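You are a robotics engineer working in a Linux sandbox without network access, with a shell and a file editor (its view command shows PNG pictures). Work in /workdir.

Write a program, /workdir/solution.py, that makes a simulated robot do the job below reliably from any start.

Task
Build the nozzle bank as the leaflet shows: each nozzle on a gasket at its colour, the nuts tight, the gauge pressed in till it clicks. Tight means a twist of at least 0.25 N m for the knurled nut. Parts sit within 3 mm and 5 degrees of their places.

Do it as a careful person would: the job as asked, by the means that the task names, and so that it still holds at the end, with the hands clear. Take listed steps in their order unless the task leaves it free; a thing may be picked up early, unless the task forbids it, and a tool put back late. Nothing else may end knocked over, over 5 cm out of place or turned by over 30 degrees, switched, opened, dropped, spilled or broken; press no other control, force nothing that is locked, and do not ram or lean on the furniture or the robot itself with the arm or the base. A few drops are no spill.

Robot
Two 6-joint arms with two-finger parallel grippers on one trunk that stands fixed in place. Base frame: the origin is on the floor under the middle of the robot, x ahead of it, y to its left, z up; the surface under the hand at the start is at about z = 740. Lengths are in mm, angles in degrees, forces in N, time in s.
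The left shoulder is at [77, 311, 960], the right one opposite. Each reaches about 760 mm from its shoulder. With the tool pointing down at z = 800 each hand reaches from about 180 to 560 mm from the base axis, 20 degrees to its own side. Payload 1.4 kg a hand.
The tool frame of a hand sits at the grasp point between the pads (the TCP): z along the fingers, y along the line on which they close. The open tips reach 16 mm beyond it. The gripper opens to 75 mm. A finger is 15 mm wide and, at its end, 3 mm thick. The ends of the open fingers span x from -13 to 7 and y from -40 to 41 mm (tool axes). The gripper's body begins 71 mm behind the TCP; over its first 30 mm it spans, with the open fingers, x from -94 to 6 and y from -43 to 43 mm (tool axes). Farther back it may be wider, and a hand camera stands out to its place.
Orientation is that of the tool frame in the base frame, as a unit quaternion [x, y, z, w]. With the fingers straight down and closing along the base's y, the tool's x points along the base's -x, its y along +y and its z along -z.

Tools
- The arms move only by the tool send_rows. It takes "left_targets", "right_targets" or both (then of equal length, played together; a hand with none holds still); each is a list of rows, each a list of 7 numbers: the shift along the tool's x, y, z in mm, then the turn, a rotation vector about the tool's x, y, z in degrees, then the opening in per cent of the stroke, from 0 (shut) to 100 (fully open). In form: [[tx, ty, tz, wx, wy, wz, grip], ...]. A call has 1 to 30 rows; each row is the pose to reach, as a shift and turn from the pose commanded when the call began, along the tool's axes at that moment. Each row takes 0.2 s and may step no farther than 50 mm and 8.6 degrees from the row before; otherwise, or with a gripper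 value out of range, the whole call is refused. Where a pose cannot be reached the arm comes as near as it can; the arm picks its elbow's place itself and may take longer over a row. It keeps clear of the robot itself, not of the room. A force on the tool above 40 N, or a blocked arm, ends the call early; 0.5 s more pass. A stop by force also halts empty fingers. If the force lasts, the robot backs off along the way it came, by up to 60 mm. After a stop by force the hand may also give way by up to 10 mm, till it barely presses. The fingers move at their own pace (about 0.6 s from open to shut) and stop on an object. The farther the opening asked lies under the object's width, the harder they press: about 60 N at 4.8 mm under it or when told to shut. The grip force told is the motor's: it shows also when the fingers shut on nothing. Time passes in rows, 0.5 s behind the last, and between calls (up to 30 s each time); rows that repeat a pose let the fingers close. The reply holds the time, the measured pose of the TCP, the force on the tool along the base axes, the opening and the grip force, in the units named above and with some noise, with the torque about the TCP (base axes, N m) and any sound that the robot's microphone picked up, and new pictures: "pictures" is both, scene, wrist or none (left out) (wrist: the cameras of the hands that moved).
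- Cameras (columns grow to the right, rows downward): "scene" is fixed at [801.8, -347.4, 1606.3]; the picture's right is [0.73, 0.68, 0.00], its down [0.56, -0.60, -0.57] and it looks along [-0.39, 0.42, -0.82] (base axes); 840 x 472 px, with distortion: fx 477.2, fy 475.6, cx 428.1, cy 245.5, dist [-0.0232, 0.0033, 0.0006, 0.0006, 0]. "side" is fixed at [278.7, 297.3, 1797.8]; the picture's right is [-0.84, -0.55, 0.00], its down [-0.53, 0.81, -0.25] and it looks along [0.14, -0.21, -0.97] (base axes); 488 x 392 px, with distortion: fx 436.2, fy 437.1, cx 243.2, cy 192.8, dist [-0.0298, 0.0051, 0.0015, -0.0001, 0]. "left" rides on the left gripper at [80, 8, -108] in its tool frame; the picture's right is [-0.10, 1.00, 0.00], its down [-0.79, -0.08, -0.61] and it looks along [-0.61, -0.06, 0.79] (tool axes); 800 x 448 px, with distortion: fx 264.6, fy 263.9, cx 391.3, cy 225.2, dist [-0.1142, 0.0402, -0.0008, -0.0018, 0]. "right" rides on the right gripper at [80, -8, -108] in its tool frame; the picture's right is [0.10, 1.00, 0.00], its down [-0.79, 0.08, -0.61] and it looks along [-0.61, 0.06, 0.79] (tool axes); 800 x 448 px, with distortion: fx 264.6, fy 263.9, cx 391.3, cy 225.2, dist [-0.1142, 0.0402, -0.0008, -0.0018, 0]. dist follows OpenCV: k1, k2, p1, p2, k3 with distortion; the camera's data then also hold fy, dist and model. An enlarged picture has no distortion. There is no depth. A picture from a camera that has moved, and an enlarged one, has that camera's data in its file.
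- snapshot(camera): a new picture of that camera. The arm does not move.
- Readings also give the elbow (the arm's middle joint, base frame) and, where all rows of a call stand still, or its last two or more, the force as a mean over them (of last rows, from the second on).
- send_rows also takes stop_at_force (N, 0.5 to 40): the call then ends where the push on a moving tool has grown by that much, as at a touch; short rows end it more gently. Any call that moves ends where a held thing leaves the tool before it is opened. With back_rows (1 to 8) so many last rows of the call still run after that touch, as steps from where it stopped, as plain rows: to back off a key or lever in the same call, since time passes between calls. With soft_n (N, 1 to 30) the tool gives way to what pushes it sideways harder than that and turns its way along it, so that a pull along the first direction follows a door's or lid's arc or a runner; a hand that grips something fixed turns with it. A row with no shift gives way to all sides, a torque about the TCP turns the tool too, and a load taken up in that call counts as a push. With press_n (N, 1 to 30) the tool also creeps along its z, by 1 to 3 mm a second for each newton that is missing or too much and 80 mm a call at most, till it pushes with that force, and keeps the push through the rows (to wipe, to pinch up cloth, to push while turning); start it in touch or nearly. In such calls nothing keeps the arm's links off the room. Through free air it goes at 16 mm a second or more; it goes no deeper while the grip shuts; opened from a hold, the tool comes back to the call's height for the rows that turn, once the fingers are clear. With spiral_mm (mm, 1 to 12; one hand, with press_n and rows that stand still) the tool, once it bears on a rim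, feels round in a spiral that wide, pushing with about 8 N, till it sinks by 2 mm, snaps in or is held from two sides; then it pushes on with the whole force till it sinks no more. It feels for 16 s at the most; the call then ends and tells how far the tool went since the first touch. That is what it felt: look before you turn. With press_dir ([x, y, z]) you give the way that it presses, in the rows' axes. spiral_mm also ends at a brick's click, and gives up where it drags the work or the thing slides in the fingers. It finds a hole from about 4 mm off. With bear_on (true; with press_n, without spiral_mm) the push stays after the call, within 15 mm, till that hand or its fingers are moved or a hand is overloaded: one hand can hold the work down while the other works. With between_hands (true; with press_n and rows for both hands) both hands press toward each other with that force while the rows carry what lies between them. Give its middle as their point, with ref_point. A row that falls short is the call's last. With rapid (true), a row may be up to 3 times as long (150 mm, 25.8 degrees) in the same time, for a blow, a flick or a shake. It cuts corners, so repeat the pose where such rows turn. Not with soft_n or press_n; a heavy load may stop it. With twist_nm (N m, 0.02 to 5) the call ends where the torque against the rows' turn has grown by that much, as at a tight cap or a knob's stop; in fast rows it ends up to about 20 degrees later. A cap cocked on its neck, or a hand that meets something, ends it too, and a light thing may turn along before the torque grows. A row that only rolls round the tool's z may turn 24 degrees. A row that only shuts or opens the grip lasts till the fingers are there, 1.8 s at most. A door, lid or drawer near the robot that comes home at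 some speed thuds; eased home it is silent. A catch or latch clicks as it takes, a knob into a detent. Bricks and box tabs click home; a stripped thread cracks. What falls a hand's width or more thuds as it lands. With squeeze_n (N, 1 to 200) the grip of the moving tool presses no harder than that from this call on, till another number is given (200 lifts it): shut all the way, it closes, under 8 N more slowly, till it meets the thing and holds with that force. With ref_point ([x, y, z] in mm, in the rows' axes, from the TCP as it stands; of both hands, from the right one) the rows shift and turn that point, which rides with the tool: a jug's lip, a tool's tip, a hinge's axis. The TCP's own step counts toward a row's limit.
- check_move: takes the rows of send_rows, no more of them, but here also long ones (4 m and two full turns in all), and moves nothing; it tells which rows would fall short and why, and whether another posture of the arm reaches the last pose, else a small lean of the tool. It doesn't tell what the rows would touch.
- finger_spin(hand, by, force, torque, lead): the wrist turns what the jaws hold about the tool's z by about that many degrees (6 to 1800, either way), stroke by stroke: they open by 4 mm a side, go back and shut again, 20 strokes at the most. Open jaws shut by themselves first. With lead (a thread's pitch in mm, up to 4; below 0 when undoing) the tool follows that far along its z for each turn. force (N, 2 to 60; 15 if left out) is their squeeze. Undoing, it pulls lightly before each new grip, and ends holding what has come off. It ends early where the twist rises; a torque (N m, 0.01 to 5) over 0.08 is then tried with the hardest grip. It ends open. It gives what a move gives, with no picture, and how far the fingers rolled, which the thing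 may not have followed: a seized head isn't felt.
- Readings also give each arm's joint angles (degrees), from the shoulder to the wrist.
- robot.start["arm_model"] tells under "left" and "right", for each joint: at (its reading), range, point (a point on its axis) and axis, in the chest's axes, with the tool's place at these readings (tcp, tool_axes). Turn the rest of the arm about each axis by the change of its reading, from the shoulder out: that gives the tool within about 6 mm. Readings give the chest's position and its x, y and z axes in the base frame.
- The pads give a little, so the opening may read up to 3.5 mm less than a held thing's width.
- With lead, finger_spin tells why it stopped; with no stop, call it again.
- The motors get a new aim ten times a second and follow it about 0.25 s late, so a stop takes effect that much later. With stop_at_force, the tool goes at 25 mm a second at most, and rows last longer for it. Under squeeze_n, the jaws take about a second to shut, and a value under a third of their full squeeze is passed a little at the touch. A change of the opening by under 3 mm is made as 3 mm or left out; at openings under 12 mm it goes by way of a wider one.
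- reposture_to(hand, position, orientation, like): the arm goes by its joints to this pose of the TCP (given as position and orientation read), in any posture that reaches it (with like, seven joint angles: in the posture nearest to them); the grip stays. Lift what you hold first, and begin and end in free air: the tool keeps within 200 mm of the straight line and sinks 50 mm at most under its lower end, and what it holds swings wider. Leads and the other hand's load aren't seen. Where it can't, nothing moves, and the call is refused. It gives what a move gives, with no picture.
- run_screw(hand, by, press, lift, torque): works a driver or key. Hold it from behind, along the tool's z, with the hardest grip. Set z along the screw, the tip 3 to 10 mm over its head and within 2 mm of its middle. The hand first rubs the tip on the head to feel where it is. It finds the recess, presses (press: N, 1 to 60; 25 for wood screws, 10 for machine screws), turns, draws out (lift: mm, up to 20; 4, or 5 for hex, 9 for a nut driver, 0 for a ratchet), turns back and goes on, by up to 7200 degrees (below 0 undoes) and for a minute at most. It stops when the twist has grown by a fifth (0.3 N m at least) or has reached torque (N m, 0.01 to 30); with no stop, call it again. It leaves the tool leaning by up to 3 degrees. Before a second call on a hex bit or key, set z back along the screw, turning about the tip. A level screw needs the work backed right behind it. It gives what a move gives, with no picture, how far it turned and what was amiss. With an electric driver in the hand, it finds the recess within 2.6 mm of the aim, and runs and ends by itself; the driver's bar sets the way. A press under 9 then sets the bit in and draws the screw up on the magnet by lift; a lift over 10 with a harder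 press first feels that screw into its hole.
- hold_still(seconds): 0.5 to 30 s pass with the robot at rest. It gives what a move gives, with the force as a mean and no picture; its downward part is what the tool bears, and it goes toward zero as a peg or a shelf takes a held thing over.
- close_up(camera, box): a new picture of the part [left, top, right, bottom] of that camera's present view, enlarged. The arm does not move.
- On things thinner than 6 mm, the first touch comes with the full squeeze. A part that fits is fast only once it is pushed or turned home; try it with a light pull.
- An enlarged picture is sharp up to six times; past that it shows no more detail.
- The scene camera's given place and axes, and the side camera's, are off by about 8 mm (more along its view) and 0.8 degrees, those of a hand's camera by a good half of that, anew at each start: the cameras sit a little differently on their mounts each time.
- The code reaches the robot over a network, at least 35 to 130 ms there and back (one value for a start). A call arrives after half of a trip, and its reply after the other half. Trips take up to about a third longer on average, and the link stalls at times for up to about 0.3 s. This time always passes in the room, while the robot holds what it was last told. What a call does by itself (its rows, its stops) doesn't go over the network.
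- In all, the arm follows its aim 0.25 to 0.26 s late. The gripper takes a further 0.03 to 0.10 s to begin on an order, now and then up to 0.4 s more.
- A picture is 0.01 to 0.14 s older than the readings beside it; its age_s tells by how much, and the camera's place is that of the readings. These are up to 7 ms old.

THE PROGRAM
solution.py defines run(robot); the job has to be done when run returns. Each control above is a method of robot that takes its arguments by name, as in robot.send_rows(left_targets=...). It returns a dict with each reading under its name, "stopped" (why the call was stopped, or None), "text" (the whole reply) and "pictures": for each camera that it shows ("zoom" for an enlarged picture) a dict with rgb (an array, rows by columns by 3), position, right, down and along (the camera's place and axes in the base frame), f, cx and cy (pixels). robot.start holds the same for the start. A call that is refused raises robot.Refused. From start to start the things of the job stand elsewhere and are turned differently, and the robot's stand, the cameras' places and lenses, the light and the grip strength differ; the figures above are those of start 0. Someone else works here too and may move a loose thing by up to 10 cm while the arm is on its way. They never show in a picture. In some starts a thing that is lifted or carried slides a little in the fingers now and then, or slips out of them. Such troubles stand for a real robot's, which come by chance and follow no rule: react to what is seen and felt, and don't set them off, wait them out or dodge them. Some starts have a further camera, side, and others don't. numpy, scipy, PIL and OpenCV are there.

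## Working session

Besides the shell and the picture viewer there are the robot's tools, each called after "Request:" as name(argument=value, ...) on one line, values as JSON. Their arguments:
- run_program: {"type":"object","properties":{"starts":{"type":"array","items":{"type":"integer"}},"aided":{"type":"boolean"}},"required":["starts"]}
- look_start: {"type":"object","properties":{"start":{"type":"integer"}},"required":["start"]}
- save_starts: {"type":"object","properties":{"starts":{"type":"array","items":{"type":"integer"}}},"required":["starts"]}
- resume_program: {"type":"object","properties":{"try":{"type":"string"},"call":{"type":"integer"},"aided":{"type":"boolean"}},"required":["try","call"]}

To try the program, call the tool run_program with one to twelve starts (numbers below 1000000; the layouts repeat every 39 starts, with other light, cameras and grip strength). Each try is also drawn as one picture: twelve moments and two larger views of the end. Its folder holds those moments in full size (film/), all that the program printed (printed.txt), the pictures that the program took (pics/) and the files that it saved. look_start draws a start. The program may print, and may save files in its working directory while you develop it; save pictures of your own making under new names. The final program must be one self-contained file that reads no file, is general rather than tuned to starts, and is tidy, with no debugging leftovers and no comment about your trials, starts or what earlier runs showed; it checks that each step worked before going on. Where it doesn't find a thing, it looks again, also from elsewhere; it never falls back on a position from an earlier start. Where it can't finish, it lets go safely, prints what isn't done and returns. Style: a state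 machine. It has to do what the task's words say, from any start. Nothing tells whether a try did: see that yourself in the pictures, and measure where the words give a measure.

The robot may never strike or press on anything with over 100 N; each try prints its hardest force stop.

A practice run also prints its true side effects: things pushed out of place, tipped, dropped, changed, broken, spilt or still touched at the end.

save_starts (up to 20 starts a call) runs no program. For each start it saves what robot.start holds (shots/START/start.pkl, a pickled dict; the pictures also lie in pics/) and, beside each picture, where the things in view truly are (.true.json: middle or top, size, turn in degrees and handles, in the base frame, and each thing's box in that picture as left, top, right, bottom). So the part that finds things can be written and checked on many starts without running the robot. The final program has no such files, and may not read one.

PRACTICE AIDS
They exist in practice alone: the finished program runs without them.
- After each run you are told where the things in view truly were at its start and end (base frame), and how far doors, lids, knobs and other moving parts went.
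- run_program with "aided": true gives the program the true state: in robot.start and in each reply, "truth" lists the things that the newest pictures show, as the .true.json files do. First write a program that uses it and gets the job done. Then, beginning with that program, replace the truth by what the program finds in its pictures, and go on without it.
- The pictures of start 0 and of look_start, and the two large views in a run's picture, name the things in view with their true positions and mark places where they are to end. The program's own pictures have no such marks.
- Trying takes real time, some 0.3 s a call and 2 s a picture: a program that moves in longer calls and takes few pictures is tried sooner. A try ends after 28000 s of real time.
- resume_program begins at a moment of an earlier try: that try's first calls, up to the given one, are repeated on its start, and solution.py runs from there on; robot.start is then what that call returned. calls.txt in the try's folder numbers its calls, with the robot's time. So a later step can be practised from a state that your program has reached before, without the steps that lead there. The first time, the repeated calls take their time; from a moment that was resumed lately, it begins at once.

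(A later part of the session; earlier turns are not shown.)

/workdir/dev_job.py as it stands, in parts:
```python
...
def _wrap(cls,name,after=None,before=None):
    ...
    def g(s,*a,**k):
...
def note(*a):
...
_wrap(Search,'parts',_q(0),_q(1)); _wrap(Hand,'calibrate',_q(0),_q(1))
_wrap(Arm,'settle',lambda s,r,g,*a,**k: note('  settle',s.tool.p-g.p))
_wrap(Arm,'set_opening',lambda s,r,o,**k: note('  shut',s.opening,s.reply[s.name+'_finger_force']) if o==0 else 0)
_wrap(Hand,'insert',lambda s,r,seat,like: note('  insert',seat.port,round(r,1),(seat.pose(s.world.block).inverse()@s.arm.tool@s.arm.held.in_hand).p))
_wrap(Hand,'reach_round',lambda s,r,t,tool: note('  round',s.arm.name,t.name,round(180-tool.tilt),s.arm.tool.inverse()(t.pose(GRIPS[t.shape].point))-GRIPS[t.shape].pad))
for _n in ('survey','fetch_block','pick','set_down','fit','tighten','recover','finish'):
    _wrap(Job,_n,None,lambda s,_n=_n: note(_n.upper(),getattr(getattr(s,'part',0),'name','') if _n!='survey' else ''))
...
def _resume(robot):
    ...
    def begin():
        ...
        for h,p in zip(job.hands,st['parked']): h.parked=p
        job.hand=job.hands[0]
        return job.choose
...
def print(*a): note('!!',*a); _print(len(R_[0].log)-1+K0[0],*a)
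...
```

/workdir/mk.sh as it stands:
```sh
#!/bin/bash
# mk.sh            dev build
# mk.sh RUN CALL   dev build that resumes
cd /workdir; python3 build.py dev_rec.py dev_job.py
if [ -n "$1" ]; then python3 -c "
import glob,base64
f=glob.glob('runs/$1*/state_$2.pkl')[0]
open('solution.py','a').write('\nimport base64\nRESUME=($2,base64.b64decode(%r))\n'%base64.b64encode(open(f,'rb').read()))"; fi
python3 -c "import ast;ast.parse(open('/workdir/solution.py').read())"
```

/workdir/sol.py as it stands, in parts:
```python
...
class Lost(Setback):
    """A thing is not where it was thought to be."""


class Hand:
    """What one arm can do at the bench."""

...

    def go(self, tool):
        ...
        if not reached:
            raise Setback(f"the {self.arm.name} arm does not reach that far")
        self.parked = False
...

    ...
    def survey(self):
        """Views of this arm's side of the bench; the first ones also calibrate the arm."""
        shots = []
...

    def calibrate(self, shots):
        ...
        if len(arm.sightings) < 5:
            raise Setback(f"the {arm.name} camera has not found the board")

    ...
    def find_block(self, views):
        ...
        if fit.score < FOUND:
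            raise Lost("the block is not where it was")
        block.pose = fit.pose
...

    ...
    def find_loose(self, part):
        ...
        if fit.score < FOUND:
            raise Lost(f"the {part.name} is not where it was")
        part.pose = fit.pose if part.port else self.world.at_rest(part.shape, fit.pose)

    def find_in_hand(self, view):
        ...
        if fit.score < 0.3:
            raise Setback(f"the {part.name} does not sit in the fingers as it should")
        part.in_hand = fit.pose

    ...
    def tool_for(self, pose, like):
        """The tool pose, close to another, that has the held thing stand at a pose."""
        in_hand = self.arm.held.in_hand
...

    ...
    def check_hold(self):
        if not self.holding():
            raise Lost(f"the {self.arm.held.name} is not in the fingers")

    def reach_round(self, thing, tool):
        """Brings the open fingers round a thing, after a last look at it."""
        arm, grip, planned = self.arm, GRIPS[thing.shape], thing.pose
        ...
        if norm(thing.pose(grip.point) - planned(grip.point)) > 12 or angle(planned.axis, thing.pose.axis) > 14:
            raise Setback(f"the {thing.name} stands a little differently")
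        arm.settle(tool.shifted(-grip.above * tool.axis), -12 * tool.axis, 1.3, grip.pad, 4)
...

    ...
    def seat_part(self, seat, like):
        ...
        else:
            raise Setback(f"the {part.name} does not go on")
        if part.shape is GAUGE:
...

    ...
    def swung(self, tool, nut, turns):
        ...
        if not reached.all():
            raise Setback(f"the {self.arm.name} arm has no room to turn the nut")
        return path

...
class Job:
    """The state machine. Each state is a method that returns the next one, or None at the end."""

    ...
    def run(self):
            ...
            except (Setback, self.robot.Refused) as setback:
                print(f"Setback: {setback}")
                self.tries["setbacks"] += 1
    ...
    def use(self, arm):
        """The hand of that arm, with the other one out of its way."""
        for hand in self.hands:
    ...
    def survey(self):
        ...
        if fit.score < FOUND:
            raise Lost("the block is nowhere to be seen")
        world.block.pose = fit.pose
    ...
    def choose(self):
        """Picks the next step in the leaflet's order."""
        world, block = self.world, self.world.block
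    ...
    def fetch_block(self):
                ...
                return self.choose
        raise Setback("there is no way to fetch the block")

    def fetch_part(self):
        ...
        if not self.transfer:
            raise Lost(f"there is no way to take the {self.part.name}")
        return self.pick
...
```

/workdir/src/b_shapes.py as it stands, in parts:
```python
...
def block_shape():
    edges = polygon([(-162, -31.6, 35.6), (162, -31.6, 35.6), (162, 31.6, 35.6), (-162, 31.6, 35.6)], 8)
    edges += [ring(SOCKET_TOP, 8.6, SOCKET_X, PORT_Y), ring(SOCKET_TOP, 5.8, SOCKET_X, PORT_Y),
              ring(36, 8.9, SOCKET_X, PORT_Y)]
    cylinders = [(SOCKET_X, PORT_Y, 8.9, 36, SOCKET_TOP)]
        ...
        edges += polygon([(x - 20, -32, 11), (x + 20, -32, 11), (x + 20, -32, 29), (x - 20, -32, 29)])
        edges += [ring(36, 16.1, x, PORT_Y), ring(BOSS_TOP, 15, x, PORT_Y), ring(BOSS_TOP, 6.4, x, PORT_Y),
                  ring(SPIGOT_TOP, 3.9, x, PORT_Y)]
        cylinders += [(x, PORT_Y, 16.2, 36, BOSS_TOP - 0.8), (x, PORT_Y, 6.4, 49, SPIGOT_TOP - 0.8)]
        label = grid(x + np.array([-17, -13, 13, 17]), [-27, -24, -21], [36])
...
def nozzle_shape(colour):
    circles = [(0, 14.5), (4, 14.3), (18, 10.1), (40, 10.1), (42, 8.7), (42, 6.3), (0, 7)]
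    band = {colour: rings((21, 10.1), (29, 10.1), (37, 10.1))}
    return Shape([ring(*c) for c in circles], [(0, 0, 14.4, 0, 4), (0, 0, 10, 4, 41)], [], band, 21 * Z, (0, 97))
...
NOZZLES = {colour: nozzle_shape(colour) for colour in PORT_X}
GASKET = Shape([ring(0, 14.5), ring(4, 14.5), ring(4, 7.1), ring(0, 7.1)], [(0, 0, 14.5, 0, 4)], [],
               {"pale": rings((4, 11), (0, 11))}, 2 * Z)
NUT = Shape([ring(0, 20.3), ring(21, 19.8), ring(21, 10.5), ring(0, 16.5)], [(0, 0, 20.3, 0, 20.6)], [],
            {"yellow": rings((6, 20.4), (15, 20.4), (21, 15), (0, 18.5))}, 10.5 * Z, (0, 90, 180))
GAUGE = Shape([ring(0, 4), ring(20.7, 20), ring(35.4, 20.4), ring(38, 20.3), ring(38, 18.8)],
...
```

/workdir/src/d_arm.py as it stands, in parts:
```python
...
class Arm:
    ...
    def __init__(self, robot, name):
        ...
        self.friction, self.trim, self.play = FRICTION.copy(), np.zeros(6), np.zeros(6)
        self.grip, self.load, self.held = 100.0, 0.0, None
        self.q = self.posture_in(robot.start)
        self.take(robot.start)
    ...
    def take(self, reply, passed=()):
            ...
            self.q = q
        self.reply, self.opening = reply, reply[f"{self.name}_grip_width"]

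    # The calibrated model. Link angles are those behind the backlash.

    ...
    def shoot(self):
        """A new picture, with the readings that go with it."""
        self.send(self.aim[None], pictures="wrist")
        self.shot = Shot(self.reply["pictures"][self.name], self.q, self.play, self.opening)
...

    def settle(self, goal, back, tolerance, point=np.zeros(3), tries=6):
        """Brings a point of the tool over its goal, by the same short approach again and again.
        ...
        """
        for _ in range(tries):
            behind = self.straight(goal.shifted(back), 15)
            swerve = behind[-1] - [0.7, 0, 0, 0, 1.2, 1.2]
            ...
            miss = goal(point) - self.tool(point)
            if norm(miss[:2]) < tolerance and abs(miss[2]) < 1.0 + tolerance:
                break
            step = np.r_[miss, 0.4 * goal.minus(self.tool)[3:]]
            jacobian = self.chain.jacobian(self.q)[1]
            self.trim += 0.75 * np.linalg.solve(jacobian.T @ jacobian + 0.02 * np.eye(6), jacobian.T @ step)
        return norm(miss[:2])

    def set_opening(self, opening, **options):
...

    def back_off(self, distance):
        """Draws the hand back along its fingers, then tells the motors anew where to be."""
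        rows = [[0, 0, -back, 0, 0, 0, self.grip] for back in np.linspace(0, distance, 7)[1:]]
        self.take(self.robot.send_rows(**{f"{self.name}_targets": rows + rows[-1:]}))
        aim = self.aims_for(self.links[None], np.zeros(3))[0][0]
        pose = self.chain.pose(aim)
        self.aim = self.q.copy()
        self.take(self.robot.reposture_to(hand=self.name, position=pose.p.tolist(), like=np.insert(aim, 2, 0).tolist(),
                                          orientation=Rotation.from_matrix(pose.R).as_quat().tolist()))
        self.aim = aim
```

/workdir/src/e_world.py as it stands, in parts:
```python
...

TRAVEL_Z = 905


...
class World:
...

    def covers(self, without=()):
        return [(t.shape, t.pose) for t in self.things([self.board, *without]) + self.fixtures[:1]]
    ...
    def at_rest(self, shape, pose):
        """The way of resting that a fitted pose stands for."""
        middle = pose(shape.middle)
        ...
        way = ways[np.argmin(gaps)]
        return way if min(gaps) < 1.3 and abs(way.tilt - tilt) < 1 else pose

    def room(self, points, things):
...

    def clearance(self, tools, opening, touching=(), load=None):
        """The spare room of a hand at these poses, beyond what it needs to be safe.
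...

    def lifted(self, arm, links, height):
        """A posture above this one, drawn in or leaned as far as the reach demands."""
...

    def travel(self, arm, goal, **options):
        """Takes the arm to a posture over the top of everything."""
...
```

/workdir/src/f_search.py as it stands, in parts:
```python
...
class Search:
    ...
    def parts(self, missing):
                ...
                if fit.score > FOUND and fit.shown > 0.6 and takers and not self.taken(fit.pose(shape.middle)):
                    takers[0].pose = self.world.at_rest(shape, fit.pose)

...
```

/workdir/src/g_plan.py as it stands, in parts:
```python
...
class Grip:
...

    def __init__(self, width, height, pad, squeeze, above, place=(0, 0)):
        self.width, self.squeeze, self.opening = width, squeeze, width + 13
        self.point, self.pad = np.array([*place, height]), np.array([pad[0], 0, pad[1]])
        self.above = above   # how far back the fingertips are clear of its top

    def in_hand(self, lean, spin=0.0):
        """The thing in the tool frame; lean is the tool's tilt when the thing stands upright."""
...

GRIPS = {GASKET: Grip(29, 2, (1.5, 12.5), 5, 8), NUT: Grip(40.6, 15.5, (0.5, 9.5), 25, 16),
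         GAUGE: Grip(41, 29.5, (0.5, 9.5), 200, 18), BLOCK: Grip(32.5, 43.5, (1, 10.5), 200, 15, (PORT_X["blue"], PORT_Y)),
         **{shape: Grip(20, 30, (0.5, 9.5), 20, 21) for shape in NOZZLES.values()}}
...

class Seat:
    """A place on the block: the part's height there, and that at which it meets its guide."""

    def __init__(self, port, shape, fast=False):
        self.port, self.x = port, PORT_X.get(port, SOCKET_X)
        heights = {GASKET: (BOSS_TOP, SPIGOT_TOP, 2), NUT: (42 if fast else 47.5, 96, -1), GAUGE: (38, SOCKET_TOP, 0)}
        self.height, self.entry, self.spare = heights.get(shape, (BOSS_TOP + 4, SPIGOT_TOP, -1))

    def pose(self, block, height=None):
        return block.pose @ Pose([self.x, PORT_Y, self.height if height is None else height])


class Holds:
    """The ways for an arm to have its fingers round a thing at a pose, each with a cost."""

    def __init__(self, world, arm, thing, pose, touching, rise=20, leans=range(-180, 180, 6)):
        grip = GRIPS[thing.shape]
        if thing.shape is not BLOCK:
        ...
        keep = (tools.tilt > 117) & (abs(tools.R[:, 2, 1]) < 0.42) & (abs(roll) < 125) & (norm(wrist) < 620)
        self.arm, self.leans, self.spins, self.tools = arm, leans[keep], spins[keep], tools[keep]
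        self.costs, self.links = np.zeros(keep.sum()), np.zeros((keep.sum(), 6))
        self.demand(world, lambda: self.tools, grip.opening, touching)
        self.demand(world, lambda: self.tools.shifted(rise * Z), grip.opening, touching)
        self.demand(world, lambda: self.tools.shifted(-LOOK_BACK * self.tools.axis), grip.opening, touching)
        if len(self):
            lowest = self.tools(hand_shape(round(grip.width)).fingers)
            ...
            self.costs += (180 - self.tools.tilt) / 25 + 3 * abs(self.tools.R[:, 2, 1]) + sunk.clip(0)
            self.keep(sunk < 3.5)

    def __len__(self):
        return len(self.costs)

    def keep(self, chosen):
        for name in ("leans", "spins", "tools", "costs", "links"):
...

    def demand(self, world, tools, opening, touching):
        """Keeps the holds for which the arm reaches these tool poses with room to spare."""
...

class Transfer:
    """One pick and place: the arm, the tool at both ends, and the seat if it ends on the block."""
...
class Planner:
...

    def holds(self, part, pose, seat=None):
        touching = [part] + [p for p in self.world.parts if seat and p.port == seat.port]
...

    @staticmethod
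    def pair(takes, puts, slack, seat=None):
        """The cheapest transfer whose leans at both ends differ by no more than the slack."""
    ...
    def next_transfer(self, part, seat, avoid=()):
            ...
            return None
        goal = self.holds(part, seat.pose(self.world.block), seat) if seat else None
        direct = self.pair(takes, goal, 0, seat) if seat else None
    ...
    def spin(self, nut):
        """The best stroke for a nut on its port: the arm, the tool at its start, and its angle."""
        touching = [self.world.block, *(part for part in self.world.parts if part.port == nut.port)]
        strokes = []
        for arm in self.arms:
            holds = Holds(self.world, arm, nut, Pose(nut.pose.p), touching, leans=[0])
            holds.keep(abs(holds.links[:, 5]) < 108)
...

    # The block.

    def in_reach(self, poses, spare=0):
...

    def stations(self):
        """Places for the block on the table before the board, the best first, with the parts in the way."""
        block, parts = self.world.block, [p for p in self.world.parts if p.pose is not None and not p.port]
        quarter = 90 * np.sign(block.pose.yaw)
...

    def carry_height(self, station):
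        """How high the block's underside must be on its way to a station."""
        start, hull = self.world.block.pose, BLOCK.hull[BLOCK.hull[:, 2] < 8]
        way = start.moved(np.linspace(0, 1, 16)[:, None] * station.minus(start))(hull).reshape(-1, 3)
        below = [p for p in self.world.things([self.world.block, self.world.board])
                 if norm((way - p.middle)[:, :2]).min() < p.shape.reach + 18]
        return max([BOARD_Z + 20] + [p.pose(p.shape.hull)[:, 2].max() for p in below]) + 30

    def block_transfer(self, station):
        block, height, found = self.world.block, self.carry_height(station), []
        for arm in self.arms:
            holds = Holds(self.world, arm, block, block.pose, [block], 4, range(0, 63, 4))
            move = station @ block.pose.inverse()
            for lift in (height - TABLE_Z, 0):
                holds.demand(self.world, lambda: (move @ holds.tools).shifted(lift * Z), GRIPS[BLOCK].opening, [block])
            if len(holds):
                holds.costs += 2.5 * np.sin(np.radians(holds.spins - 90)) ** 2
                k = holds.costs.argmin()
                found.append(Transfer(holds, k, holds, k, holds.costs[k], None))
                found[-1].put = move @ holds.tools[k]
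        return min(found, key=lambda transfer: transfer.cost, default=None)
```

View /workdir/v/a.png

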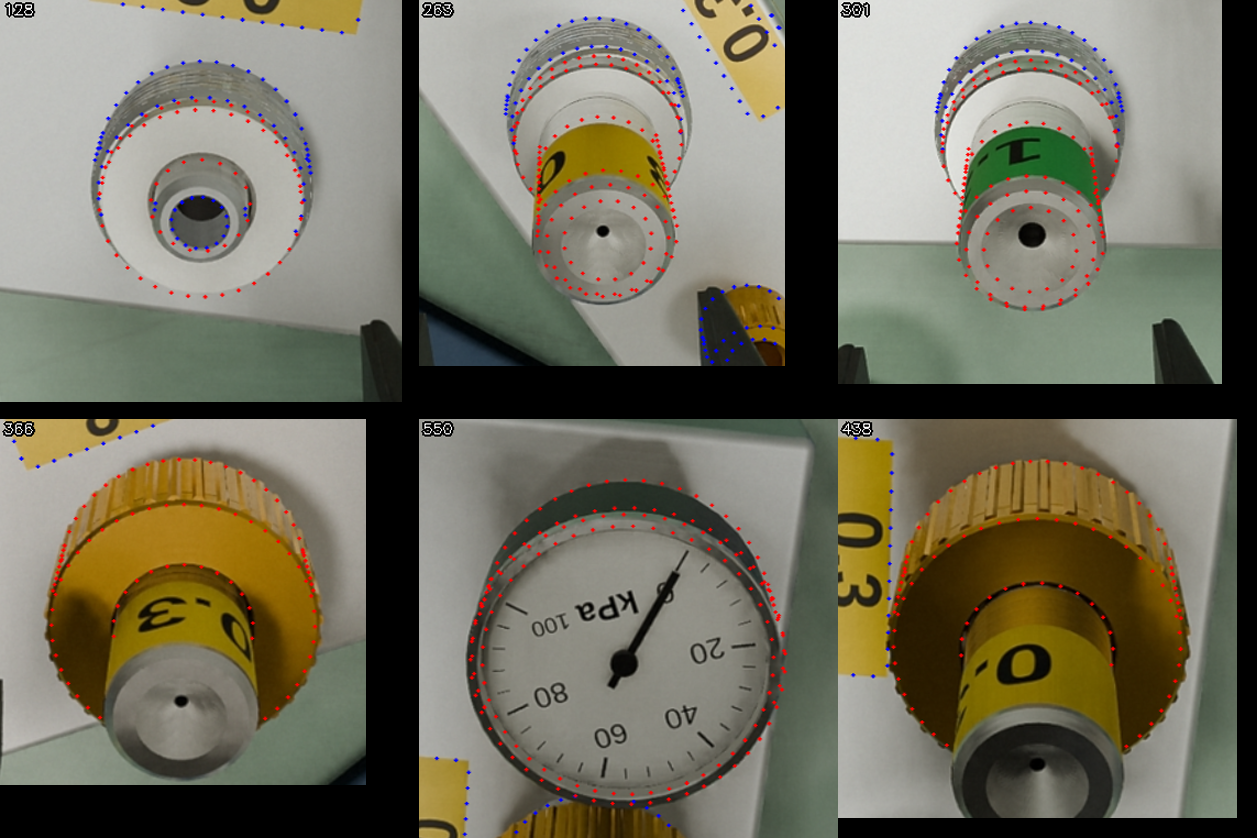

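```bash
cd /workdir; grep -h 'fit block' runs/017_start0/notes.txt runs/016_start0/notes.txt | awk '{printf "%s:%s/%s ",$1,$4,$5}'; echo; cp -r src src_bak1; python3 - <<'E'
def sub(p,pairs):
    s=open(p).read()
    for a,b in pairs:
        assert a in s,(p,a); s=s.replace(a,b)
    open(p,'w').write(s)
def between(p,a,b,new):
    s=open(p).read(); i=s.index(a); j=s.index(b,i) if b else len(s); open(p,'w').write(s[:i]+new+s[j:])
sub('src/b_shapes.py',[
("ring(SOCKET_TOP, 8.6, SOCKET_X, PORT_Y)","ring(SOCKET_TOP, 8.8, SOCKET_X, PORT_Y)"),
("ring(36, 8.9, SOCKET_X, PORT_Y)","ring(36, 9, SOCKET_X, PORT_Y)"),
("ring(BOSS_TOP, 6.4, x, PORT_Y),\n                  ring(SPIGOT_TOP, 3.9, x, PORT_Y)]","ring(BOSS_TOP, 6.7, x, PORT_Y),\n                  ring(SPIGOT_TOP, 4.1, x, PORT_Y), ring(SPIGOT_TOP, 5.4, x, PORT_Y)]"),
("(x, PORT_Y, 6.4, 49, SPIGOT_TOP - 0.8)","(x, PORT_Y, 6.6, 49, SPIGOT_TOP - 1.2)"),
("[(0, 14.5), (4, 14.3), (18, 10.1), (40, 10.1), (42, 8.7), (42, 6.3), (0, 7)]","[(0, 14.5), (4.4, 14.3), (19.8, 10), (40.2, 10.1), (42.3, 8.7), (42.3, 6.5), (0, 7)]"),
("rings((21, 10.1), (29, 10.1), (37, 10.1))","rings((22, 10.1), (29, 10.1), (36, 10.1))"),
("[ring(0, 14.5), ring(4, 14.5), ring(4, 7.1), ring(0, 7.1)], [(0, 0, 14.5, 0, 4)]","[ring(0.3, 14.6), ring(3.5, 14.6), ring(3.5, 7.1), ring(0.3, 7.1)], [(0, 0, 14.6, 0, 3.5)]"),
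("rings((4, 11), (0, 11))","rings((3.5, 11), (0, 11))"),
("[ring(0, 20.3), ring(21, 19.8), ring(21, 10.5), ring(0, 16.5)], [(0, 0, 20.3, 0, 20.6)]","[ring(0.3, 20.55), ring(21, 20.15), ring(21, 10.7), ring(0, 16.5)], [(0, 0, 20.5, 0, 20.6)]"),
("rings((6, 20.4), (15, 20.4)","rings((6, 20.6), (15, 20.6)"),
])
sub('src/d_arm.py',[
("        self.grip, self.load, self.held = 100.0, 0.0, None\n","        self.grip, self.load, self.held, self.heard = 100.0, 0.0, None, \"\"\n"),
("""reply[f"{self.name}_grip_width"]
""","""reply[f"{self.name}_grip_width"]
        self.heard += reply.get("heard") or ""
"""),
("point=np.zeros(3), tries=6):","point):"),
("        for _ in range(tries):\n            behind","        for attempt in range(9):\n            behind"),
("""            if norm(miss[:2]) < tolerance and abs(miss[2]) < 1.0 + tolerance:
                break
""","""            if norm(miss * [1, 1, 0.4]) < tolerance + 0.1 * attempt:
                return
"""),
("self.trim += 0.75 * np.linalg.solve(","gain = max(0.8 - 0.2 * attempt, 0.35)\n            self.trim += gain * np.linalg.solve("),
("        return norm(miss[:2])\n",""),
])
between('src/d_arm.py','    def back_off(',None,'''    def back_off(self, distance):
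        """Raises the hand, then tells the motors anew where to be."""
        up = self.chain.pose(self.q).R.T @ unit(Z - self.tool.axis)
        rows = [[*(up * step), 0, 0, 0, self.grip] for step in np.linspace(0, distance, 9)[1:]]
        self.take(self.robot.send_rows(**{f"{self.name}_targets": rows + rows[-1:]}))
        aim = self.aims_for(self.links[None], np.zeros(3))[0][0]
        pose = self.chain.pose(aim)
        self.aim = self.q.copy()
        self.take(self.robot.reposture_to(hand=self.name, position=pose.p.tolist(), like=np.insert(aim, 2, 0).tolist(),
                                          orientation=Rotation.from_matrix(pose.R).as_quat().tolist()))
        self.aim = aim
''')
between('src/e_world.py','    def clearance(','    def lifted(','''    def clearance(self, tools, opening, taken=None, load=(), give=0.0):
        """The spare room of a hand at these poses, beyond what it needs to be safe.

        The fingers and the points of their load may come close to the ground and to the thing
        that is being taken. They may be stopped by something under them, as far as they give.
        """
        hand = hand_shape(round(opening))
        body, tips = tools(hand.body), tools(np.vstack([hand.fingers, *load])) + give * Z
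        return np.min([self.room(body, self.things() + self.fixtures) - 7, body[..., 2].min(-1) - TABLE_Z - 7,
                       self.room(tips, self.things([self.board, taken]) + self.fixtures) - 2.5], 0)

''')
between('src/e_world.py','    def travel(',None,'''    def travel(self, arm, goal):
        """Takes the arm to a posture by the lowest way that clears everything."""
        for height in (0, 835, 865, 905, 955):
            stops = [arm.links, *(self.lifted(arm, q, height) for q in (arm.links, goal) if height), goal]
            path = []
            for a, b in zip(stops, stops[1:]):
                step = arm.tool_at(b).minus(arm.tool_at(a))
                count = int(max(norm(step[:3]) / 30, norm(step[3:]) / 5, abs(b - a).max() / 7)) + 1
                path += list(np.linspace(a, b, count + 1)[1:])
            if self.way_is_roomy(arm, np.array([arm.links, *path])):
                return arm.follow(path, learn=True)
        raise Setback(f"there is no free way for the {arm.name} arm")

    def way_is_roomy(self, arm, path):
        """Whether a quick move keeps well clear, or near its ends as clear as it is there."""
        tools = arm.tool_at(np.vstack([*np.linspace(path[:-1], path[1:], 3, endpoint=False, axis=1), path[-1]]))
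        load = [arm.held.in_hand(arm.held.shape.hull)] if arm.held else []
        lowest = tools(np.vstack([hand_shape(round(arm.opening)).fingers, *load]))[..., 2].min(1)
        room = np.minimum(self.clearance(tools, arm.opening, None, load), lowest - BOARD_Z - TALLEST_PART)
        from_ends = [min(room[end], 0) - 1 + 0.15 * norm(tools.p - tools.p[end]) for end in (0, -1)]
        return (room >= np.minimum(12, np.minimum(*from_ends))).all()
''')
sub('src/e_world.py',[("TRAVEL_Z = 905\n","TALLEST_PART = 42\n")])
sub('src/g_plan.py',[
("def __init__(self, width, height, pad, squeeze, above, place=(0, 0)):","def __init__(self, width, height, pad, squeeze, above, give=0, place=(0, 0)):"),
("        self.above = above   # how far back the fingertips are clear of its top\n","        self.above = above   # how far back the fingertips are clear of its top\n        self.give = give     # how much sooner they may meet what it lies on\n"),
("GASKET: Grip(29, 2, (1.5, 12.5), 5, 8)","GASKET: Grip(29, 2, (1.5, 11), 5, 9, 6.5)"),
("200, 15, (PORT_X","200, 15, 0, (PORT_X"),
("def __init__(self, world, arm, thing, pose, touching, rise=20, leans=range(-180, 180, 6)):\n        grip = GRIPS[thing.shape]","def __init__(self, world, arm, thing, pose, rise=22, leans=range(-180, 180, 6)):\n        self.world, self.arm, self.thing, grip = world, arm, thing, GRIPS[thing.shape]"),
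("self.arm, self.leans, self.spins, self.tools = arm, leans[keep]","self.leans, self.spins, self.tools = leans[keep]"),
("""        self.demand(world, lambda: self.tools, grip.opening, touching)
        self.demand(world, lambda: self.tools.shifted(rise * Z), grip.opening, touching)
        self.demand(world, lambda: self.tools.shifted(-LOOK_BACK * self.tools.axis), grip.opening, touching)
""","""        self.demand(lambda tools: tools)
        self.demand(lambda tools: tools.shifted(rise * Z))
        self.demand(lambda tools: tools.shifted(-LOOK_BACK * tools.axis))
"""),
("self.keep(sunk < 3.5)","self.keep(sunk < 4.5)"),
])
between('src/g_plan.py','class Seat:','class Holds','''class Seat:
    """A part's place on the block, by three heights of its underside.

    At entry it meets its guide, under caught it can only go on, and at height it is home.
    """

    HEIGHTS = {GASKET: (SPIGOT_TOP, 58.5, BOSS_TOP), NUT: (96, 53, 47.5), GAUGE: (SOCKET_TOP, 46, 38)}

    def __init__(self, port, shape):
        self.port, self.x = port, PORT_X.get(port, SOCKET_X)
        self.entry, self.caught, self.height = self.HEIGHTS.get(shape, (SPIGOT_TOP, 57, 53.7))

    def pose(self, block, height=None):
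        return block.pose @ Pose([self.x, PORT_Y, self.height if height is None else height])


''')
between('src/g_plan.py','    def demand(','class Transfer','''    def demand(self, moved):
        """Keeps the holds for which the arm reaches the moved tool poses with room to spare."""
        grip = GRIPS[self.thing.shape]
        if len(self):
            room = self.world.clearance(moved(self.tools), grip.opening, self.thing, give=grip.give)
            self.costs += np.clip(1 - room / 10, 0, 1) ** 2
            self.keep(room > 0)
        if len(self):
            self.links, reached = self.arm.solve(moved(self.tools), self.links if self.links.any() else None)
            self.costs += self.arm.strain(self.links)
            self.keep(reached & self.arm.clears_itself(self.links, grip.opening))


''')
between('src/g_plan.py','    def holds(self, part','    @staticmethod\n    def pair','''    def holds(self, part, pose, rise=22):
        """For each arm, its holds on the part if that stood at the pose."""
        home, part.pose = part.pose, pose
        found = [Holds(self.world, arm, part, pose, rise) for arm in self.arms]
        part.pose = home
        return found

    def holds_at(self, part, seat):
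        """The holds at a seat. Those that look across the block, not along it, cost less."""
        block = self.world.block
        found = self.holds(part, seat.pose(block), seat.entry - seat.height + 20)
        for holds in found:
            holds.costs += abs(holds.tools.R[..., 0] @ block.pose.R[:, 0])
        return found

''')
sub('src/g_plan.py',[
("self.holds(part, seat.pose(self.world.block), seat) if seat","self.holds_at(part, seat) if seat"),
("        touching = [self.world.block, *(part for part in self.world.parts if part.port == nut.port)]\n        strokes","        strokes"),
("Holds(self.world, arm, nut, Pose(nut.pose.p), touching, leans=[0])","Holds(self.world, arm, nut, Pose(nut.pose.p - 3 * Z), leans=[0])"),
("    # The block.\n",'''    def lookout(self, port):
        """The arm and the tool pose that show a port best."""
        holds = self.holds_at(Thing("nut", NUT), Seat(port, NUT))
        found = self.pair(holds, holds, 0)
        return found and (found.arm, found.take.shifted(-LOOK_BACK * found.take.axis))

    def put_away(self, arm):
        """A tool pose at which the arm can stand or lay what it holds on the bench."""
        part = arm.held
        lean = azimuth(part.in_hand.axis[[2, 0]] * [-1, 1])
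        for tilt, spot in product(part.shape.rests, self.free_spots(part)):
            for towards in range(0, 360 if tilt % 180 else 1, 90):
                holds = Holds(self.world, arm, part, self.world.rest(part.shape, spot, tilt, towards), leans=[lean])
                if len(holds):
                    return holds.tools[holds.costs.argmin()]
        return None

    # The block.
'''),
])
between('src/g_plan.py','    def carry_height(',None,'''    def carry_height(self, station):
        """How high the block's underside must be on its way to a station."""
        start, hull = self.world.block.pose, BLOCK.hull[BLOCK.hull[:, 2] < 8]
        way = start.moved(np.linspace(0, 1, 16)[:, None] * station.minus(start))(hull).reshape(-1, 3)
        below = [p for p in self.world.things([self.world.block, self.world.board])
                 if not p.port and norm((way - p.middle)[:, :2]).min() < p.shape.reach + 45]
        return max([BOARD_Z + 20] + [p.pose(p.shape.hull)[:, 2].max() for p in below]) + 28

    def block_transfer(self, station):
        block, height, found = self.world.block, self.carry_height(station), []
        move = station @ block.pose.inverse()
        for arm in self.arms:
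            holds = Holds(self.world, arm, block, block.pose, 4, range(0, 63, 4))
            holds.costs += (45 - holds.links[:, 2]).clip(0) / 12 + 2.5 * np.cos(np.radians(holds.spins)) ** 2
            holds.demand(lambda tools: (move @ tools).shifted((height - TABLE_Z) * Z))
            holds.demand(lambda tools: move @ tools)
            if len(holds):
                k = holds.costs.argmin()
                found.append(Transfer(holds, k, holds, k, holds.costs[k], None))
                found[-1].put = move @ holds.tools[k]
        return min(found, key=lambda transfer: transfer.cost, default=None)
''')
E
cat > src/h_skills.py <<'E'


# ---------------------------------------------------------------------------- skills

# Where a hand looks from, for the left arm: x, y, z, yaw, tilt and opening.
SURVEY = [(330, 330, 950, -5, 0, 75), (280, 250, 915, -20, -20, 50), (400, 440, 900, 5, 5, 30),
          (520, 380, 920, -10, 22, 70), (470, 260, 900, -40, 25, 60), (330, 90, 890, -50, -10, 40),
          (420, 60, 900, -20, 20, 75), (330, -40, 890, -20, 12, 55), (310, 200, 890, 35, -8, 35)]
SURVEY_SHIFTS = [(0, 0, 0, 0, 0, 0), (-15, 45, 0, 25, -8, 0), (15, -25, 5, -25, 4, 0)]
PARK = (270, 460, 980, 35, 0)
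BLOCK_WEIGHT = 15.0
NUT_PITCH, NUT_DOWN = 2.0, 41.5      # the thread's lead, and the height of a nut that is screwed down
SNUG, TIGHT = 0.27, 0.40             # torque readings, which include some 0.1 N m of the wrist's friction
CORNERS = grid([-1, 1], [-1, 1], [-1, 1])


class Lost(Setback):
    """A thing is not where it was thought to be."""


class Hand:
    """What one arm can do at the bench."""

    def __init__(self, arm, world):
        self.arm, self.world, self.parked = arm, world, False

    def go(self, tool):
        links, reached = self.arm.solve(tool)
        if not reached:
            raise Setback(f"the {self.arm.name} arm does not reach that far")
        self.parked = False
        self.world.travel(self.arm, links)

    def post(self, x, y, z, yaw, tilt):
        return Pose([x, self.arm.side * y, z], tool_axes(self.arm.side * yaw, tilt))

    def park(self):
        if not self.parked:
            self.go(self.post(*PARK))
            self.parked = True

    # Looking.

    def survey(self, round_number):
        """Views of this arm's side of the bench; the first ones also calibrate the arm."""
        shots = []
        for *place, opening in np.add(SURVEY, SURVEY_SHIFTS[round_number % len(SURVEY_SHIFTS)]):
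            tool = self.post(*place)
            if self.arm.solve(tool)[1] and self.world.clearance(tool, 75) > 12:
                self.arm.grip = opening / 0.75
                self.go(tool)
                shots.append(self.arm.shoot())
        if len(self.arm.sightings) < 5:
            self.calibrate(shots)
        return [self.arm.view_of(shot) for shot in shots]

    def calibrate(self, shots):
        arm, board = self.arm, self.world.board.pose
        arm.find_mount(shots)
        for shot in shots:
            view, count = arm.view_of(shot), len(arm.sightings)
            spread = np.array([15, 15, 10, 3, 3, 4]) * (1 if count == 0 else 0.4 if count < 3 else 0.2)
            matcher = Matcher([Sight(view, STOCKED_BOARD, [(BEAM, Pose())])], view.camera.p)
            fit = matcher.find([board], spread, 500 if count else 2500, 3)
            if fit.score > 0.55 and fit.shown > (0.15 if count else 0.5):
                arm.calibrate(shot, board @ fit.pose.inverse() @ view.camera, fit.information)
        if len(arm.sightings) < 5:
            raise Lost(f"the {arm.name} camera has not found the board")

    def covers(self, thing):
        held = self.arm.held
        return self.world.covers([thing]) + ([(held.shape, self.arm.tool @ held.in_hand)] if held else [])

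    def find_block(self, views):
        block = self.world.block
        matcher = Matcher([Sight(view, BLOCK, self.covers(block)) for view in views])
        lean = 0.25 if block.pose.tilt < 1.5 else 2
        fit = matcher.find([block.pose], [2.5, 2.5, 1.5, lean, lean, 1])
        if fit.score < FOUND - 0.07:
            raise Lost("the block is not where it was")
        self.world.place_block(fit.pose)

    def find_loose(self, part):
        """Looks at a loose part once more."""
        matcher = Matcher([Sight(self.arm.look().crop(part.middle, 50), part.shape, self.covers(part))])
        lean = 1.5 if self.world.at_rest(part.shape, part.pose) else 6
        spin = 6 * (20 < part.pose.tilt < 160)
        fit = matcher.find([part.pose], [4, 4, 0.25 * lean + 0.5, lean, lean, spin])
        if fit.score < FOUND:
            raise Lost(f"the {part.name} is not where it was")
        rest = self.world.at_rest(part.shape, fit.pose)
        part.pose = matcher.refine(rest, rest, np.array([3, 3, 0.1, 0.1, 0.1, spin])).pose if rest else fit.pose

    def find_in_hand(self, view):
        """Finds where the held thing sits in the fingers now, and tells whether it did."""
        thing = self.arm.held
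        sight = Sight(view.within(self.arm.tool), thing.shape)
        pivot = thing.in_hand(GRIPS[thing.shape].point)
        guesses = [thing.in_hand.moved(np.r_[0, 0, 0, roll * Y], pivot) for roll in (0, -18, 18)]
        fit = Matcher([sight], pivot).find(guesses, [3, 0.5, 3, 2, 7, 2], 600, 3)
        if fit.score > FOUND - 0.07:
            thing.in_hand = fit.pose
        return fit.score > FOUND - 0.07

    def look_closely(self, *places):
        """A view and an enlarged one of some places on or over the block."""
        wide = self.arm.look()
        return wide, self.arm.zoom(np.vstack([place + 25 * CORNERS for place in places]))

    def inspect(self, port, suspects):
        """Notes which of the suspects, the lowest first, sit on a port as they should."""
        block = self.world.block
        for part in suspects:
            part.port, part.pose = port, part.pose if part.port else Seat(port, part.shape).pose(block)
        middle = Seat(port, NUT).pose(block, 62).p
        wide, close = self.look_closely(middle)
        self.find_block([wide, close.crop(middle, 60)])
        for part in reversed(suspects):
            covered = part.shape is GASKET and any(other.port for other in suspects[1:])
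            if not covered and not self.sits(part, close):
                part.port, part.pose, part.fast = None, None, False

    def sits(self, part, view):
        """Whether the view shows a part on its port, level and at the right height."""
        block, seat = self.world.block, Seat(part.port, part.shape)
        matcher = Matcher([Sight(view.crop(part.middle, 42, 4), part.shape, self.covers(part))])
        guess = seat.pose(block, 44.5 if part.shape is NUT else None)
        fit = matcher.find([guess], [0.15, 0.15, 3, 1.5, 1.5, 0])
        off = seat.pose(block).inverse() @ fit.pose
        low, high = {GASKET: (-1.8, 6), NUT: (-9, 3.5), GAUGE: (-3.5, 6)}.get(part.shape, (-3, 3.5))
        if fit.score < FOUND or norm(off.p[:2]) > 2 or off.tilt > 6 or not low < off.p[2] < high:
            return False
        height = seat.height + off.p[2]
        part.pose = seat.pose(block, np.clip(height, NUT_DOWN, seat.height) if part.shape is NUT else None)
        part.fast &= height < (NUT_DOWN if part.shape is NUT else seat.height) + 3.3
        return True

    # Taking and letting go.

    def tool_for(self, pose, like):
        """The tool pose, close to another, that has the held thing stand at a pose."""
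        in_hand = self.arm.held.in_hand
        axes = swing(like.R @ in_hand.axis, pose.axis) @ like.R
        return Pose(pose.p - axes @ in_hand.p, axes)

    def holding(self):
        held = self.arm.held
        return bool(held) and self.arm.grip == 0 and -4 < self.arm.opening - GRIPS[held.shape].width < 3.5

    def check_hold(self):
        if not self.holding():
            raise Lost(f"the {self.arm.held.name} is not in the fingers")

    def reach_round(self, thing, tool):
        """Brings the open fingers round a thing, after a last look at it."""
        arm, grip, planned = self.arm, GRIPS[thing.shape], thing.pose
        arm.grip = grip.opening / 0.75
        self.go(tool.shifted(-LOOK_BACK * tool.axis))
        if thing.shape is BLOCK or thing.port:
            self.find_block([arm.look()])
        else:
            self.find_loose(thing)
        if norm(thing.pose(grip.point) - planned(grip.point)) > 12 or angle(planned.axis, thing.pose.axis) > 14:
            raise Setback(f"the {thing.name} stands a little differently")
        axes = swing(planned.axis, thing.pose.axis) @ tool.R
        tool = Pose(thing.pose(grip.point) - axes @ grip.pad, axes)
        for _ in range(3):
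            arm.settle(tool.shifted(-grip.above * tool.axis), -12 * tool.axis, 1.1, grip.pad)
            arm.slide(tool, 4)
            miss = tool.inverse()(arm.tool(grip.pad)) - grip.pad
            if (abs(miss) < [3, 3.5, 3.5 + 0.2 * grip.give]).all():
                return tool
        raise Lost(f"the fingers do not get round the {thing.name}")

    def take(self, thing, tool):
        arm, grip = self.arm, GRIPS[thing.shape]
        self.reach_round(thing, tool)
        arm.set_opening(0, squeeze_n=grip.squeeze)
        in_hand = arm.tool.inverse() @ thing.pose
        thing.in_hand = in_hand.shifted(-in_hand(grip.point)[1] * Y)
        arm.held, thing.port = thing, None
        self.check_hold()

    def pick(self, part, tool):
        self.take(part, tool)
        self.arm.slide(self.arm.tool.shifted(self.world.way_out(part) * Z), 5)
        self.check_hold()

    def let_go(self):
        arm, thing = self.arm, self.arm.held
        pose, thing.in_hand, arm.held, arm.load = arm.tool @ thing.in_hand, None, None, 0.0
        if thing.shape is BLOCK:
            self.world.place_block(pose)
        else:
            thing.pose = pose
        arm.set_opening(GRIPS[thing.shape].opening)

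    def step_back(self):
        tool = self.arm.tool
        self.arm.slide(tool.shifted(-LOOK_BACK * tool.axis), 6)

    def set_down(self, tool):
        """Stands or lays the held part on the bench, with the tool about at that pose."""
        arm, part = self.arm, self.arm.held
        self.go(tool.shifted(22 * Z))
        self.check_hold()
        self.find_in_hand(arm.look().crop((arm.tool @ part.in_hand)(part.shape.middle), 45))
        pose = tool @ part.in_hand
        if pose.tilt < 25:
            upright = self.tool_for(Pose(pose.p), tool)
            tool = upright if arm.solve(upright)[1] and self.world.clearance(upright, arm.opening) > 0 else tool
            pose = tool @ part.in_hand
        arm.slide(tool.shifted(self.world.grounded(part.shape, pose).p - pose.p - 3 * Z), 3, hold=2)
        self.let_go()
        self.step_back()
        tilt = min(part.shape.rests, key=lambda rest: abs(rest - part.pose.tilt))
        part.pose = self.world.rest(part.shape, part.middle, tilt, azimuth(part.pose.axis))
        self.find_loose(part)

    # Work on the block.

    def insert(self, seat, like):
        """Lowers the held part over its guide, and tells whether it is caught there."""
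        arm, part, block = self.arm, self.arm.held, self.world.block
        self.go(self.tool_for(seat.pose(block, seat.entry + 16), like))
        self.check_hold()
        held, place = (arm.tool @ part.in_hand)(part.shape.middle), seat.pose(block).p
        wide, close = self.look_closely(held, place)
        if not self.find_in_hand(close.crop(held, 40, 4)):
            raise Setback(f"the {part.name} does not sit in the fingers as it should")
        self.find_block([wide, close.crop(place, 60)])
        arm.settle(self.tool_for(seat.pose(block, seat.entry + 4), like), 12 * Z, 0.65, part.in_hand.p)
        goal = self.tool_for(seat.pose(block, seat.height + 0.6 * GRIPS[part.shape].give - 1), like)
        arm.slide(goal, 3)
        for radius in (1.5, 2.5):
            if self.height_on_block() > seat.caught:
                circle = goal.shifted(radius * heading(np.arange(0, 721, 60)) * (np.arange(13) < 12)[:, None])
                arm.follow(arm.solve(circle, np.tile(arm.links, (13, 1)))[0])
        return self.height_on_block() <= seat.caught

    def height_on_block(self):
        return (self.world.block.pose.inverse() @ self.arm.tool @ self.arm.held.in_hand).p[2]

    def seat_part(self, seat, like):
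        arm, part = self.arm, self.arm.held
        arm.heard = ""
        for _ in range(3):
            if self.insert(seat, like):
                break
            arm.slide(arm.tool.shifted((seat.entry + 16 - self.height_on_block()) * Z), 5)
        else:
            raise Setback(f"the {part.name} does not go on")
        part.fast = part.shape is GAUGE and self.press()
        self.let_go()
        self.step_back()
        self.check_port(seat.port, part)

    def check_port(self, port, newcomer=None):
        suspects = [part for part in self.world.parts if part.port == port or part is newcomer]
        self.inspect(port, suspects)
        for part in suspects:
            if not part.port:
                raise Lost(f"the {part.name} does not sit on its place")

    def press(self):
        """Pushes the held gauge down, harder and harder, and tells whether it clicked."""
        arm, force = self.arm, 0
        goal = arm.straight(arm.tool.shifted(-3 * Z), 5)[-1]
        while force < 32 and not self.clicked():
            arm.follow([goal] * 5, -np.linspace(force, force + 8, 6)[1:, None] * Z)
            force += 8
        arm.follow([arm.links] * 6, -np.linspace(force, 0, 7)[1:, None] * Z)
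        return self.clicked()

    def clicked(self):
        return "snap" in self.arm.heard or "click" in self.arm.heard

    def swung(self, tool, nut, first, last):
        """Link angles that take the tool round the nut, from one clockwise turn to another."""
        turns = np.linspace(first, last, int(abs(last - first) / 6.6) + 2)[1:]
        path, reached = self.arm.solve(tool.moved(np.outer(turns, np.r_[0, 0, 0, -Z]), nut.pose.p))
        if not reached.all():
            raise Setback(f"the {self.arm.name} arm has no room to turn the nut")
        return path

    def stroke(self, nut, span, squeeze):
        """Turns the nut piece by piece till it resists; tells the angle and the last torque."""
        arm = self.arm
        arm.set_opening(0, squeeze_n=squeeze)
        if abs(arm.opening - GRIPS[NUT].width) > 3:
            raise Setback("the fingers have missed the nut")
        start, turned = arm.tool, 0.0
        for end in np.linspace(20, span, int(span / 55) + 2):
            arm.follow(self.swung(start, nut, turned, end), -3 * Z)
            turned, torque = end, arm.reply[f"{arm.name}_moment"][2]
            if torque > SNUG:
                break
        arm.set_opening(GRIPS[NUT].opening)
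        return turned, torque

    def tighten(self, nut, tool, span):
        """Screws a nut down stroke by stroke, till a fresh, firm grip no longer turns it."""
        arm, block, seat = self.arm, self.world.block, Seat(nut.port, NUT)
        tool, torque = self.reach_round(nut, tool), 0.0
        for count in range(int(1500 / span) + 4):
            turned, torque = self.stroke(nut, span, 35 if torque > SNUG or count * span > 1300 else 24)
            nut.fast = turned < 25 and torque > TIGHT
            if nut.fast:
                break
            sunk = min(turned * NUT_PITCH / 360, (nut.pose.p - seat.pose(block, NUT_DOWN).p)[2])
            nut.pose, tool = nut.pose.shifted(-sunk * Z), tool.shifted(-sunk * Z)
            back = self.swung(tool.shifted(6 * Z), nut, turned, 0)
            arm.follow([*back, *arm.straight(tool, 3.5, back[-1])], learn=True)
        self.step_back()
        self.check_port(nut.port)
        if not nut.fast:
            raise Setback("the nut has not come tight")

    # The block.

    def raised(self, height):
        """Where to lift the held block to: drawn in, where there is room, to keep the elbow bent."""
        arm, block = self.arm, self.arm.held
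        start, draws = arm.tool, np.array([0, 15, 30, 50, 75, 105])
        rise = height - (start @ block.in_hand).p[2]
        tools = start.shifted(rise * Z + np.outer(draws, unit((arm.base - start.p) * [1, 1, 0])))
        links, reached = arm.solve(tools, np.tile(arm.links, (len(draws), 1)))
        ways = [(start.shifted(np.outer(np.linspace(0.2, 1, 9), end - start.p)) @ block.in_hand)(BLOCK.hull) for end in tools.p]
        free = np.array([self.world.room(way, self.world.loose() + [self.world.board]).min() > 6 for way in ways])
        return tools[np.argmax(100 * reached + 40 * (free | (draws == 0)) + links[:, 2].clip(0, 34) - 0.03 * draws)]

    def lift_block(self, height):
        arm = self.arm
        goal, arm.load = self.raised(height), BLOCK_WEIGHT
        path = np.vstack([[arm.links] * 6, arm.straight(goal, 4)])
        arm.follow(path, (np.arange(1, len(path) + 1) / 6 - 1).clip(None, 0)[:, None] * arm.load * Z)
        self.check_hold()
        self.find_in_hand(arm.look())
        arm.load += np.clip(0.2 * (goal.p - arm.tool.p)[2], 0, 5)

    def carry_block(self, station, like, height):
        self.arm.slide(self.tool_for(station.shifted((height - TABLE_Z) * Z), like), 10)
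        self.check_hold()
        self.find_in_hand(self.arm.look())
        upright = self.tool_for(station, like)
        self.lower_block(upright if self.arm.solve(upright)[1] else like)

    def lower_block(self, tool):
        """Lowers the block, and hands its weight over to the bench before letting go."""
        arm = self.arm
        path = arm.straight(tool.shifted(-3 * Z), 4)
        shares = np.r_[np.zeros(len(path)), np.linspace(0, 1, 8)]
        arm.follow([*path, *[path[-1]] * 8], -shares[:, None] * arm.load * Z)
        self.let_go()
        self.step_back()
        block = self.world.block
        self.world.place_block(self.world.grounded(BLOCK, level(*block.pose.p, block.pose.yaw)))
        self.find_block([arm.look()])

    def put_down_here(self):
        """Lowers whatever is held straight down, till it rests on something, and lets go."""
        arm, thing = self.arm, self.arm.held
        tool = arm.tool.shifted(-self.world.way_down(thing, arm.tool @ thing.in_hand) * Z)
        if thing.shape is BLOCK:
            return self.lower_block(tool)
        arm.slide(tool, 4)
        self.let_go()
        self.step_back()
E
cat > src/i_job.py <<'E'


# ---------------------------------------------------------------------------- the job

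MOST_SETBACKS, MOST_IN_A_ROW = 40, 7


class Job:
    """The state machine. Each state is a method that returns the next one, or None at the end."""

    def __init__(self, robot):
        self.robot, self.arms = robot, [Arm(robot, name) for name in ("left", "right")]
        self.world = self.planner = self.hand = self.part = self.seat = self.transfer = self.station = None
        self.hands, self.surveys, self.setbacks = [], 0, Counter()
        self.lost = self.inspected = False

    def run(self):
        state = self.find_bench
        while state:
            try:
                state = state()
            except (Setback, self.robot.Refused) as setback:
                print(f"Setback: {setback}")
                state = self.after(setback, state)
        undone = self.undone()
        print("Not done: " + "; ".join(undone) if undone else "The nozzle bank is built.")

    def after(self, setback, state):
        """The state that follows a setback. Setbacks are counted by what was still undone."""
        stage = len(self.undone())
        self.setbacks[stage] += 1
        self.lost |= isinstance(setback, Lost) or self.setbacks[stage] % 3 == 0
        self.inspected = False
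        if self.setbacks[stage] > MOST_IN_A_ROW + 3:
            return None
        return self.recover if self.world else self.find_bench

    def out_of_tries(self):
        return self.setbacks[len(self.undone())] >= MOST_IN_A_ROW or sum(self.setbacks.values()) >= MOST_SETBACKS

    def steps(self):
        """The leaflet's steps that are still to do, in its order: what to do, with which parts, where."""
        world = self.world
        ports = sorted(PORT_X, key=lambda port: -world.block.pose([PORT_X[port], 0, 0])[1])
        wanted = [(world.gaskets, port) for port in ports]
        wanted += [([nozzle for nozzle in world.nozzles if nozzle.shape is NOZZLES[port]], port) for port in ports]
        wanted += [(world.nuts, port) for port in ports]
        steps = [("put on", parts, port) for parts, port in wanted if not any(p.port == port for p in parts)]
        steps += [("tighten", world.nuts, port) for port in ports if not any(n.port == port and n.fast for n in world.nuts)]
        return steps + [("press in", [world.gauge], "gauge")] * (not world.gauge.fast)

    def undone(self):
        if not self.world or self.world.block.pose is None:
            return ["find the block, and all that follows"]
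        return [f"{action} the {parts[0].name} at the {port} port" for action, parts, port in self.steps()]

    def use(self, arm):
        """The hand of that arm, with the other one out of its way."""
        for hand in self.hands:
            if hand.arm is not arm:
                self.hand = hand
                hand.park()
        self.hand = self.hands[self.arms.index(arm)]
        return self.hand

    # States.

    def find_bench(self):
        cameras = [name for name in ("scene", "side") if name in self.robot.start["pictures"]]
        camera = cameras[sum(self.setbacks.values()) % len(cameras)]
        reply = self.robot.snapshot(camera=camera) if self.setbacks else self.robot.start
        fit = find_board(View.of(reply["pictures"][camera]))
        if fit.score < FOUND:
            raise Lost(f"the {camera} camera does not show the board")
        self.set_up(level(*fit.pose.p[:2], BOARD_Z, fit.pose.yaw))
        return self.survey

    def set_up(self, board):
        self.world = World(board)
        self.planner = Planner(self.world, self.arms)
        self.hands = [Hand(arm, self.world) for arm in self.arms]

    def survey(self):
        """Looks over the whole bench for the block and the loose parts."""
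        world = self.world
        self.surveys += 1
        search = Search(world, [view for arm in self.arms for view in self.use(arm).survey(self.surveys - 1)])
        search.beam()
        fit = search.block()
        if fit.score < FOUND - 0.07:
            raise Lost("the block is nowhere to be seen")
        world.place_block(fit.pose)
        loose = [part for part in world.parts if not part.port]
        for part in loose:
            part.pose = None
        search.parts(loose)
        self.lost = False
        return self.inspect if self.surveys > 1 and self.planner.block_is_handy() else self.choose

    def inspect(self):
        """Looks at every port that has parts on it, or that a missing part may have landed on."""
        world = self.world
        for port in (*PORT_X, "gauge"):
            seated = [part for part in world.parts if part.port == port]
            due = [parts for _, parts, place in self.steps() if place == port][:1]
            strays = [part for parts in due for part in parts if part.pose is None][:1]
            view = (seated or strays) and self.planner.lookout(port)
            if view:
                hand = self.use(view[0])
                hand.arm.grip = GRIPS[NUT].opening / 0.75
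                hand.go(view[1])
                hand.inspect(port, [part for part in world.parts if part in seated + strays])
                if not all(part.port for part in seated):
                    raise Lost(f"a part has left the {port} port")
        self.inspected = True
        return self.choose

    def choose(self):
        """Picks the next step in the leaflet's order."""
        steps = self.steps()
        if not steps:
            return self.finish if self.inspected else self.inspect
        self.inspected = False
        if not self.planner.block_is_handy():
            return self.clear_station
        action, parts, port = steps[0]
        there = [part for part in parts if part.port == port]
        self.seat = Seat(port, parts[0].shape)
        self.part = max(there or [p for p in parts if p in self.world.loose()], key=lambda p: p.middle[1], default=None)
        if not self.part:
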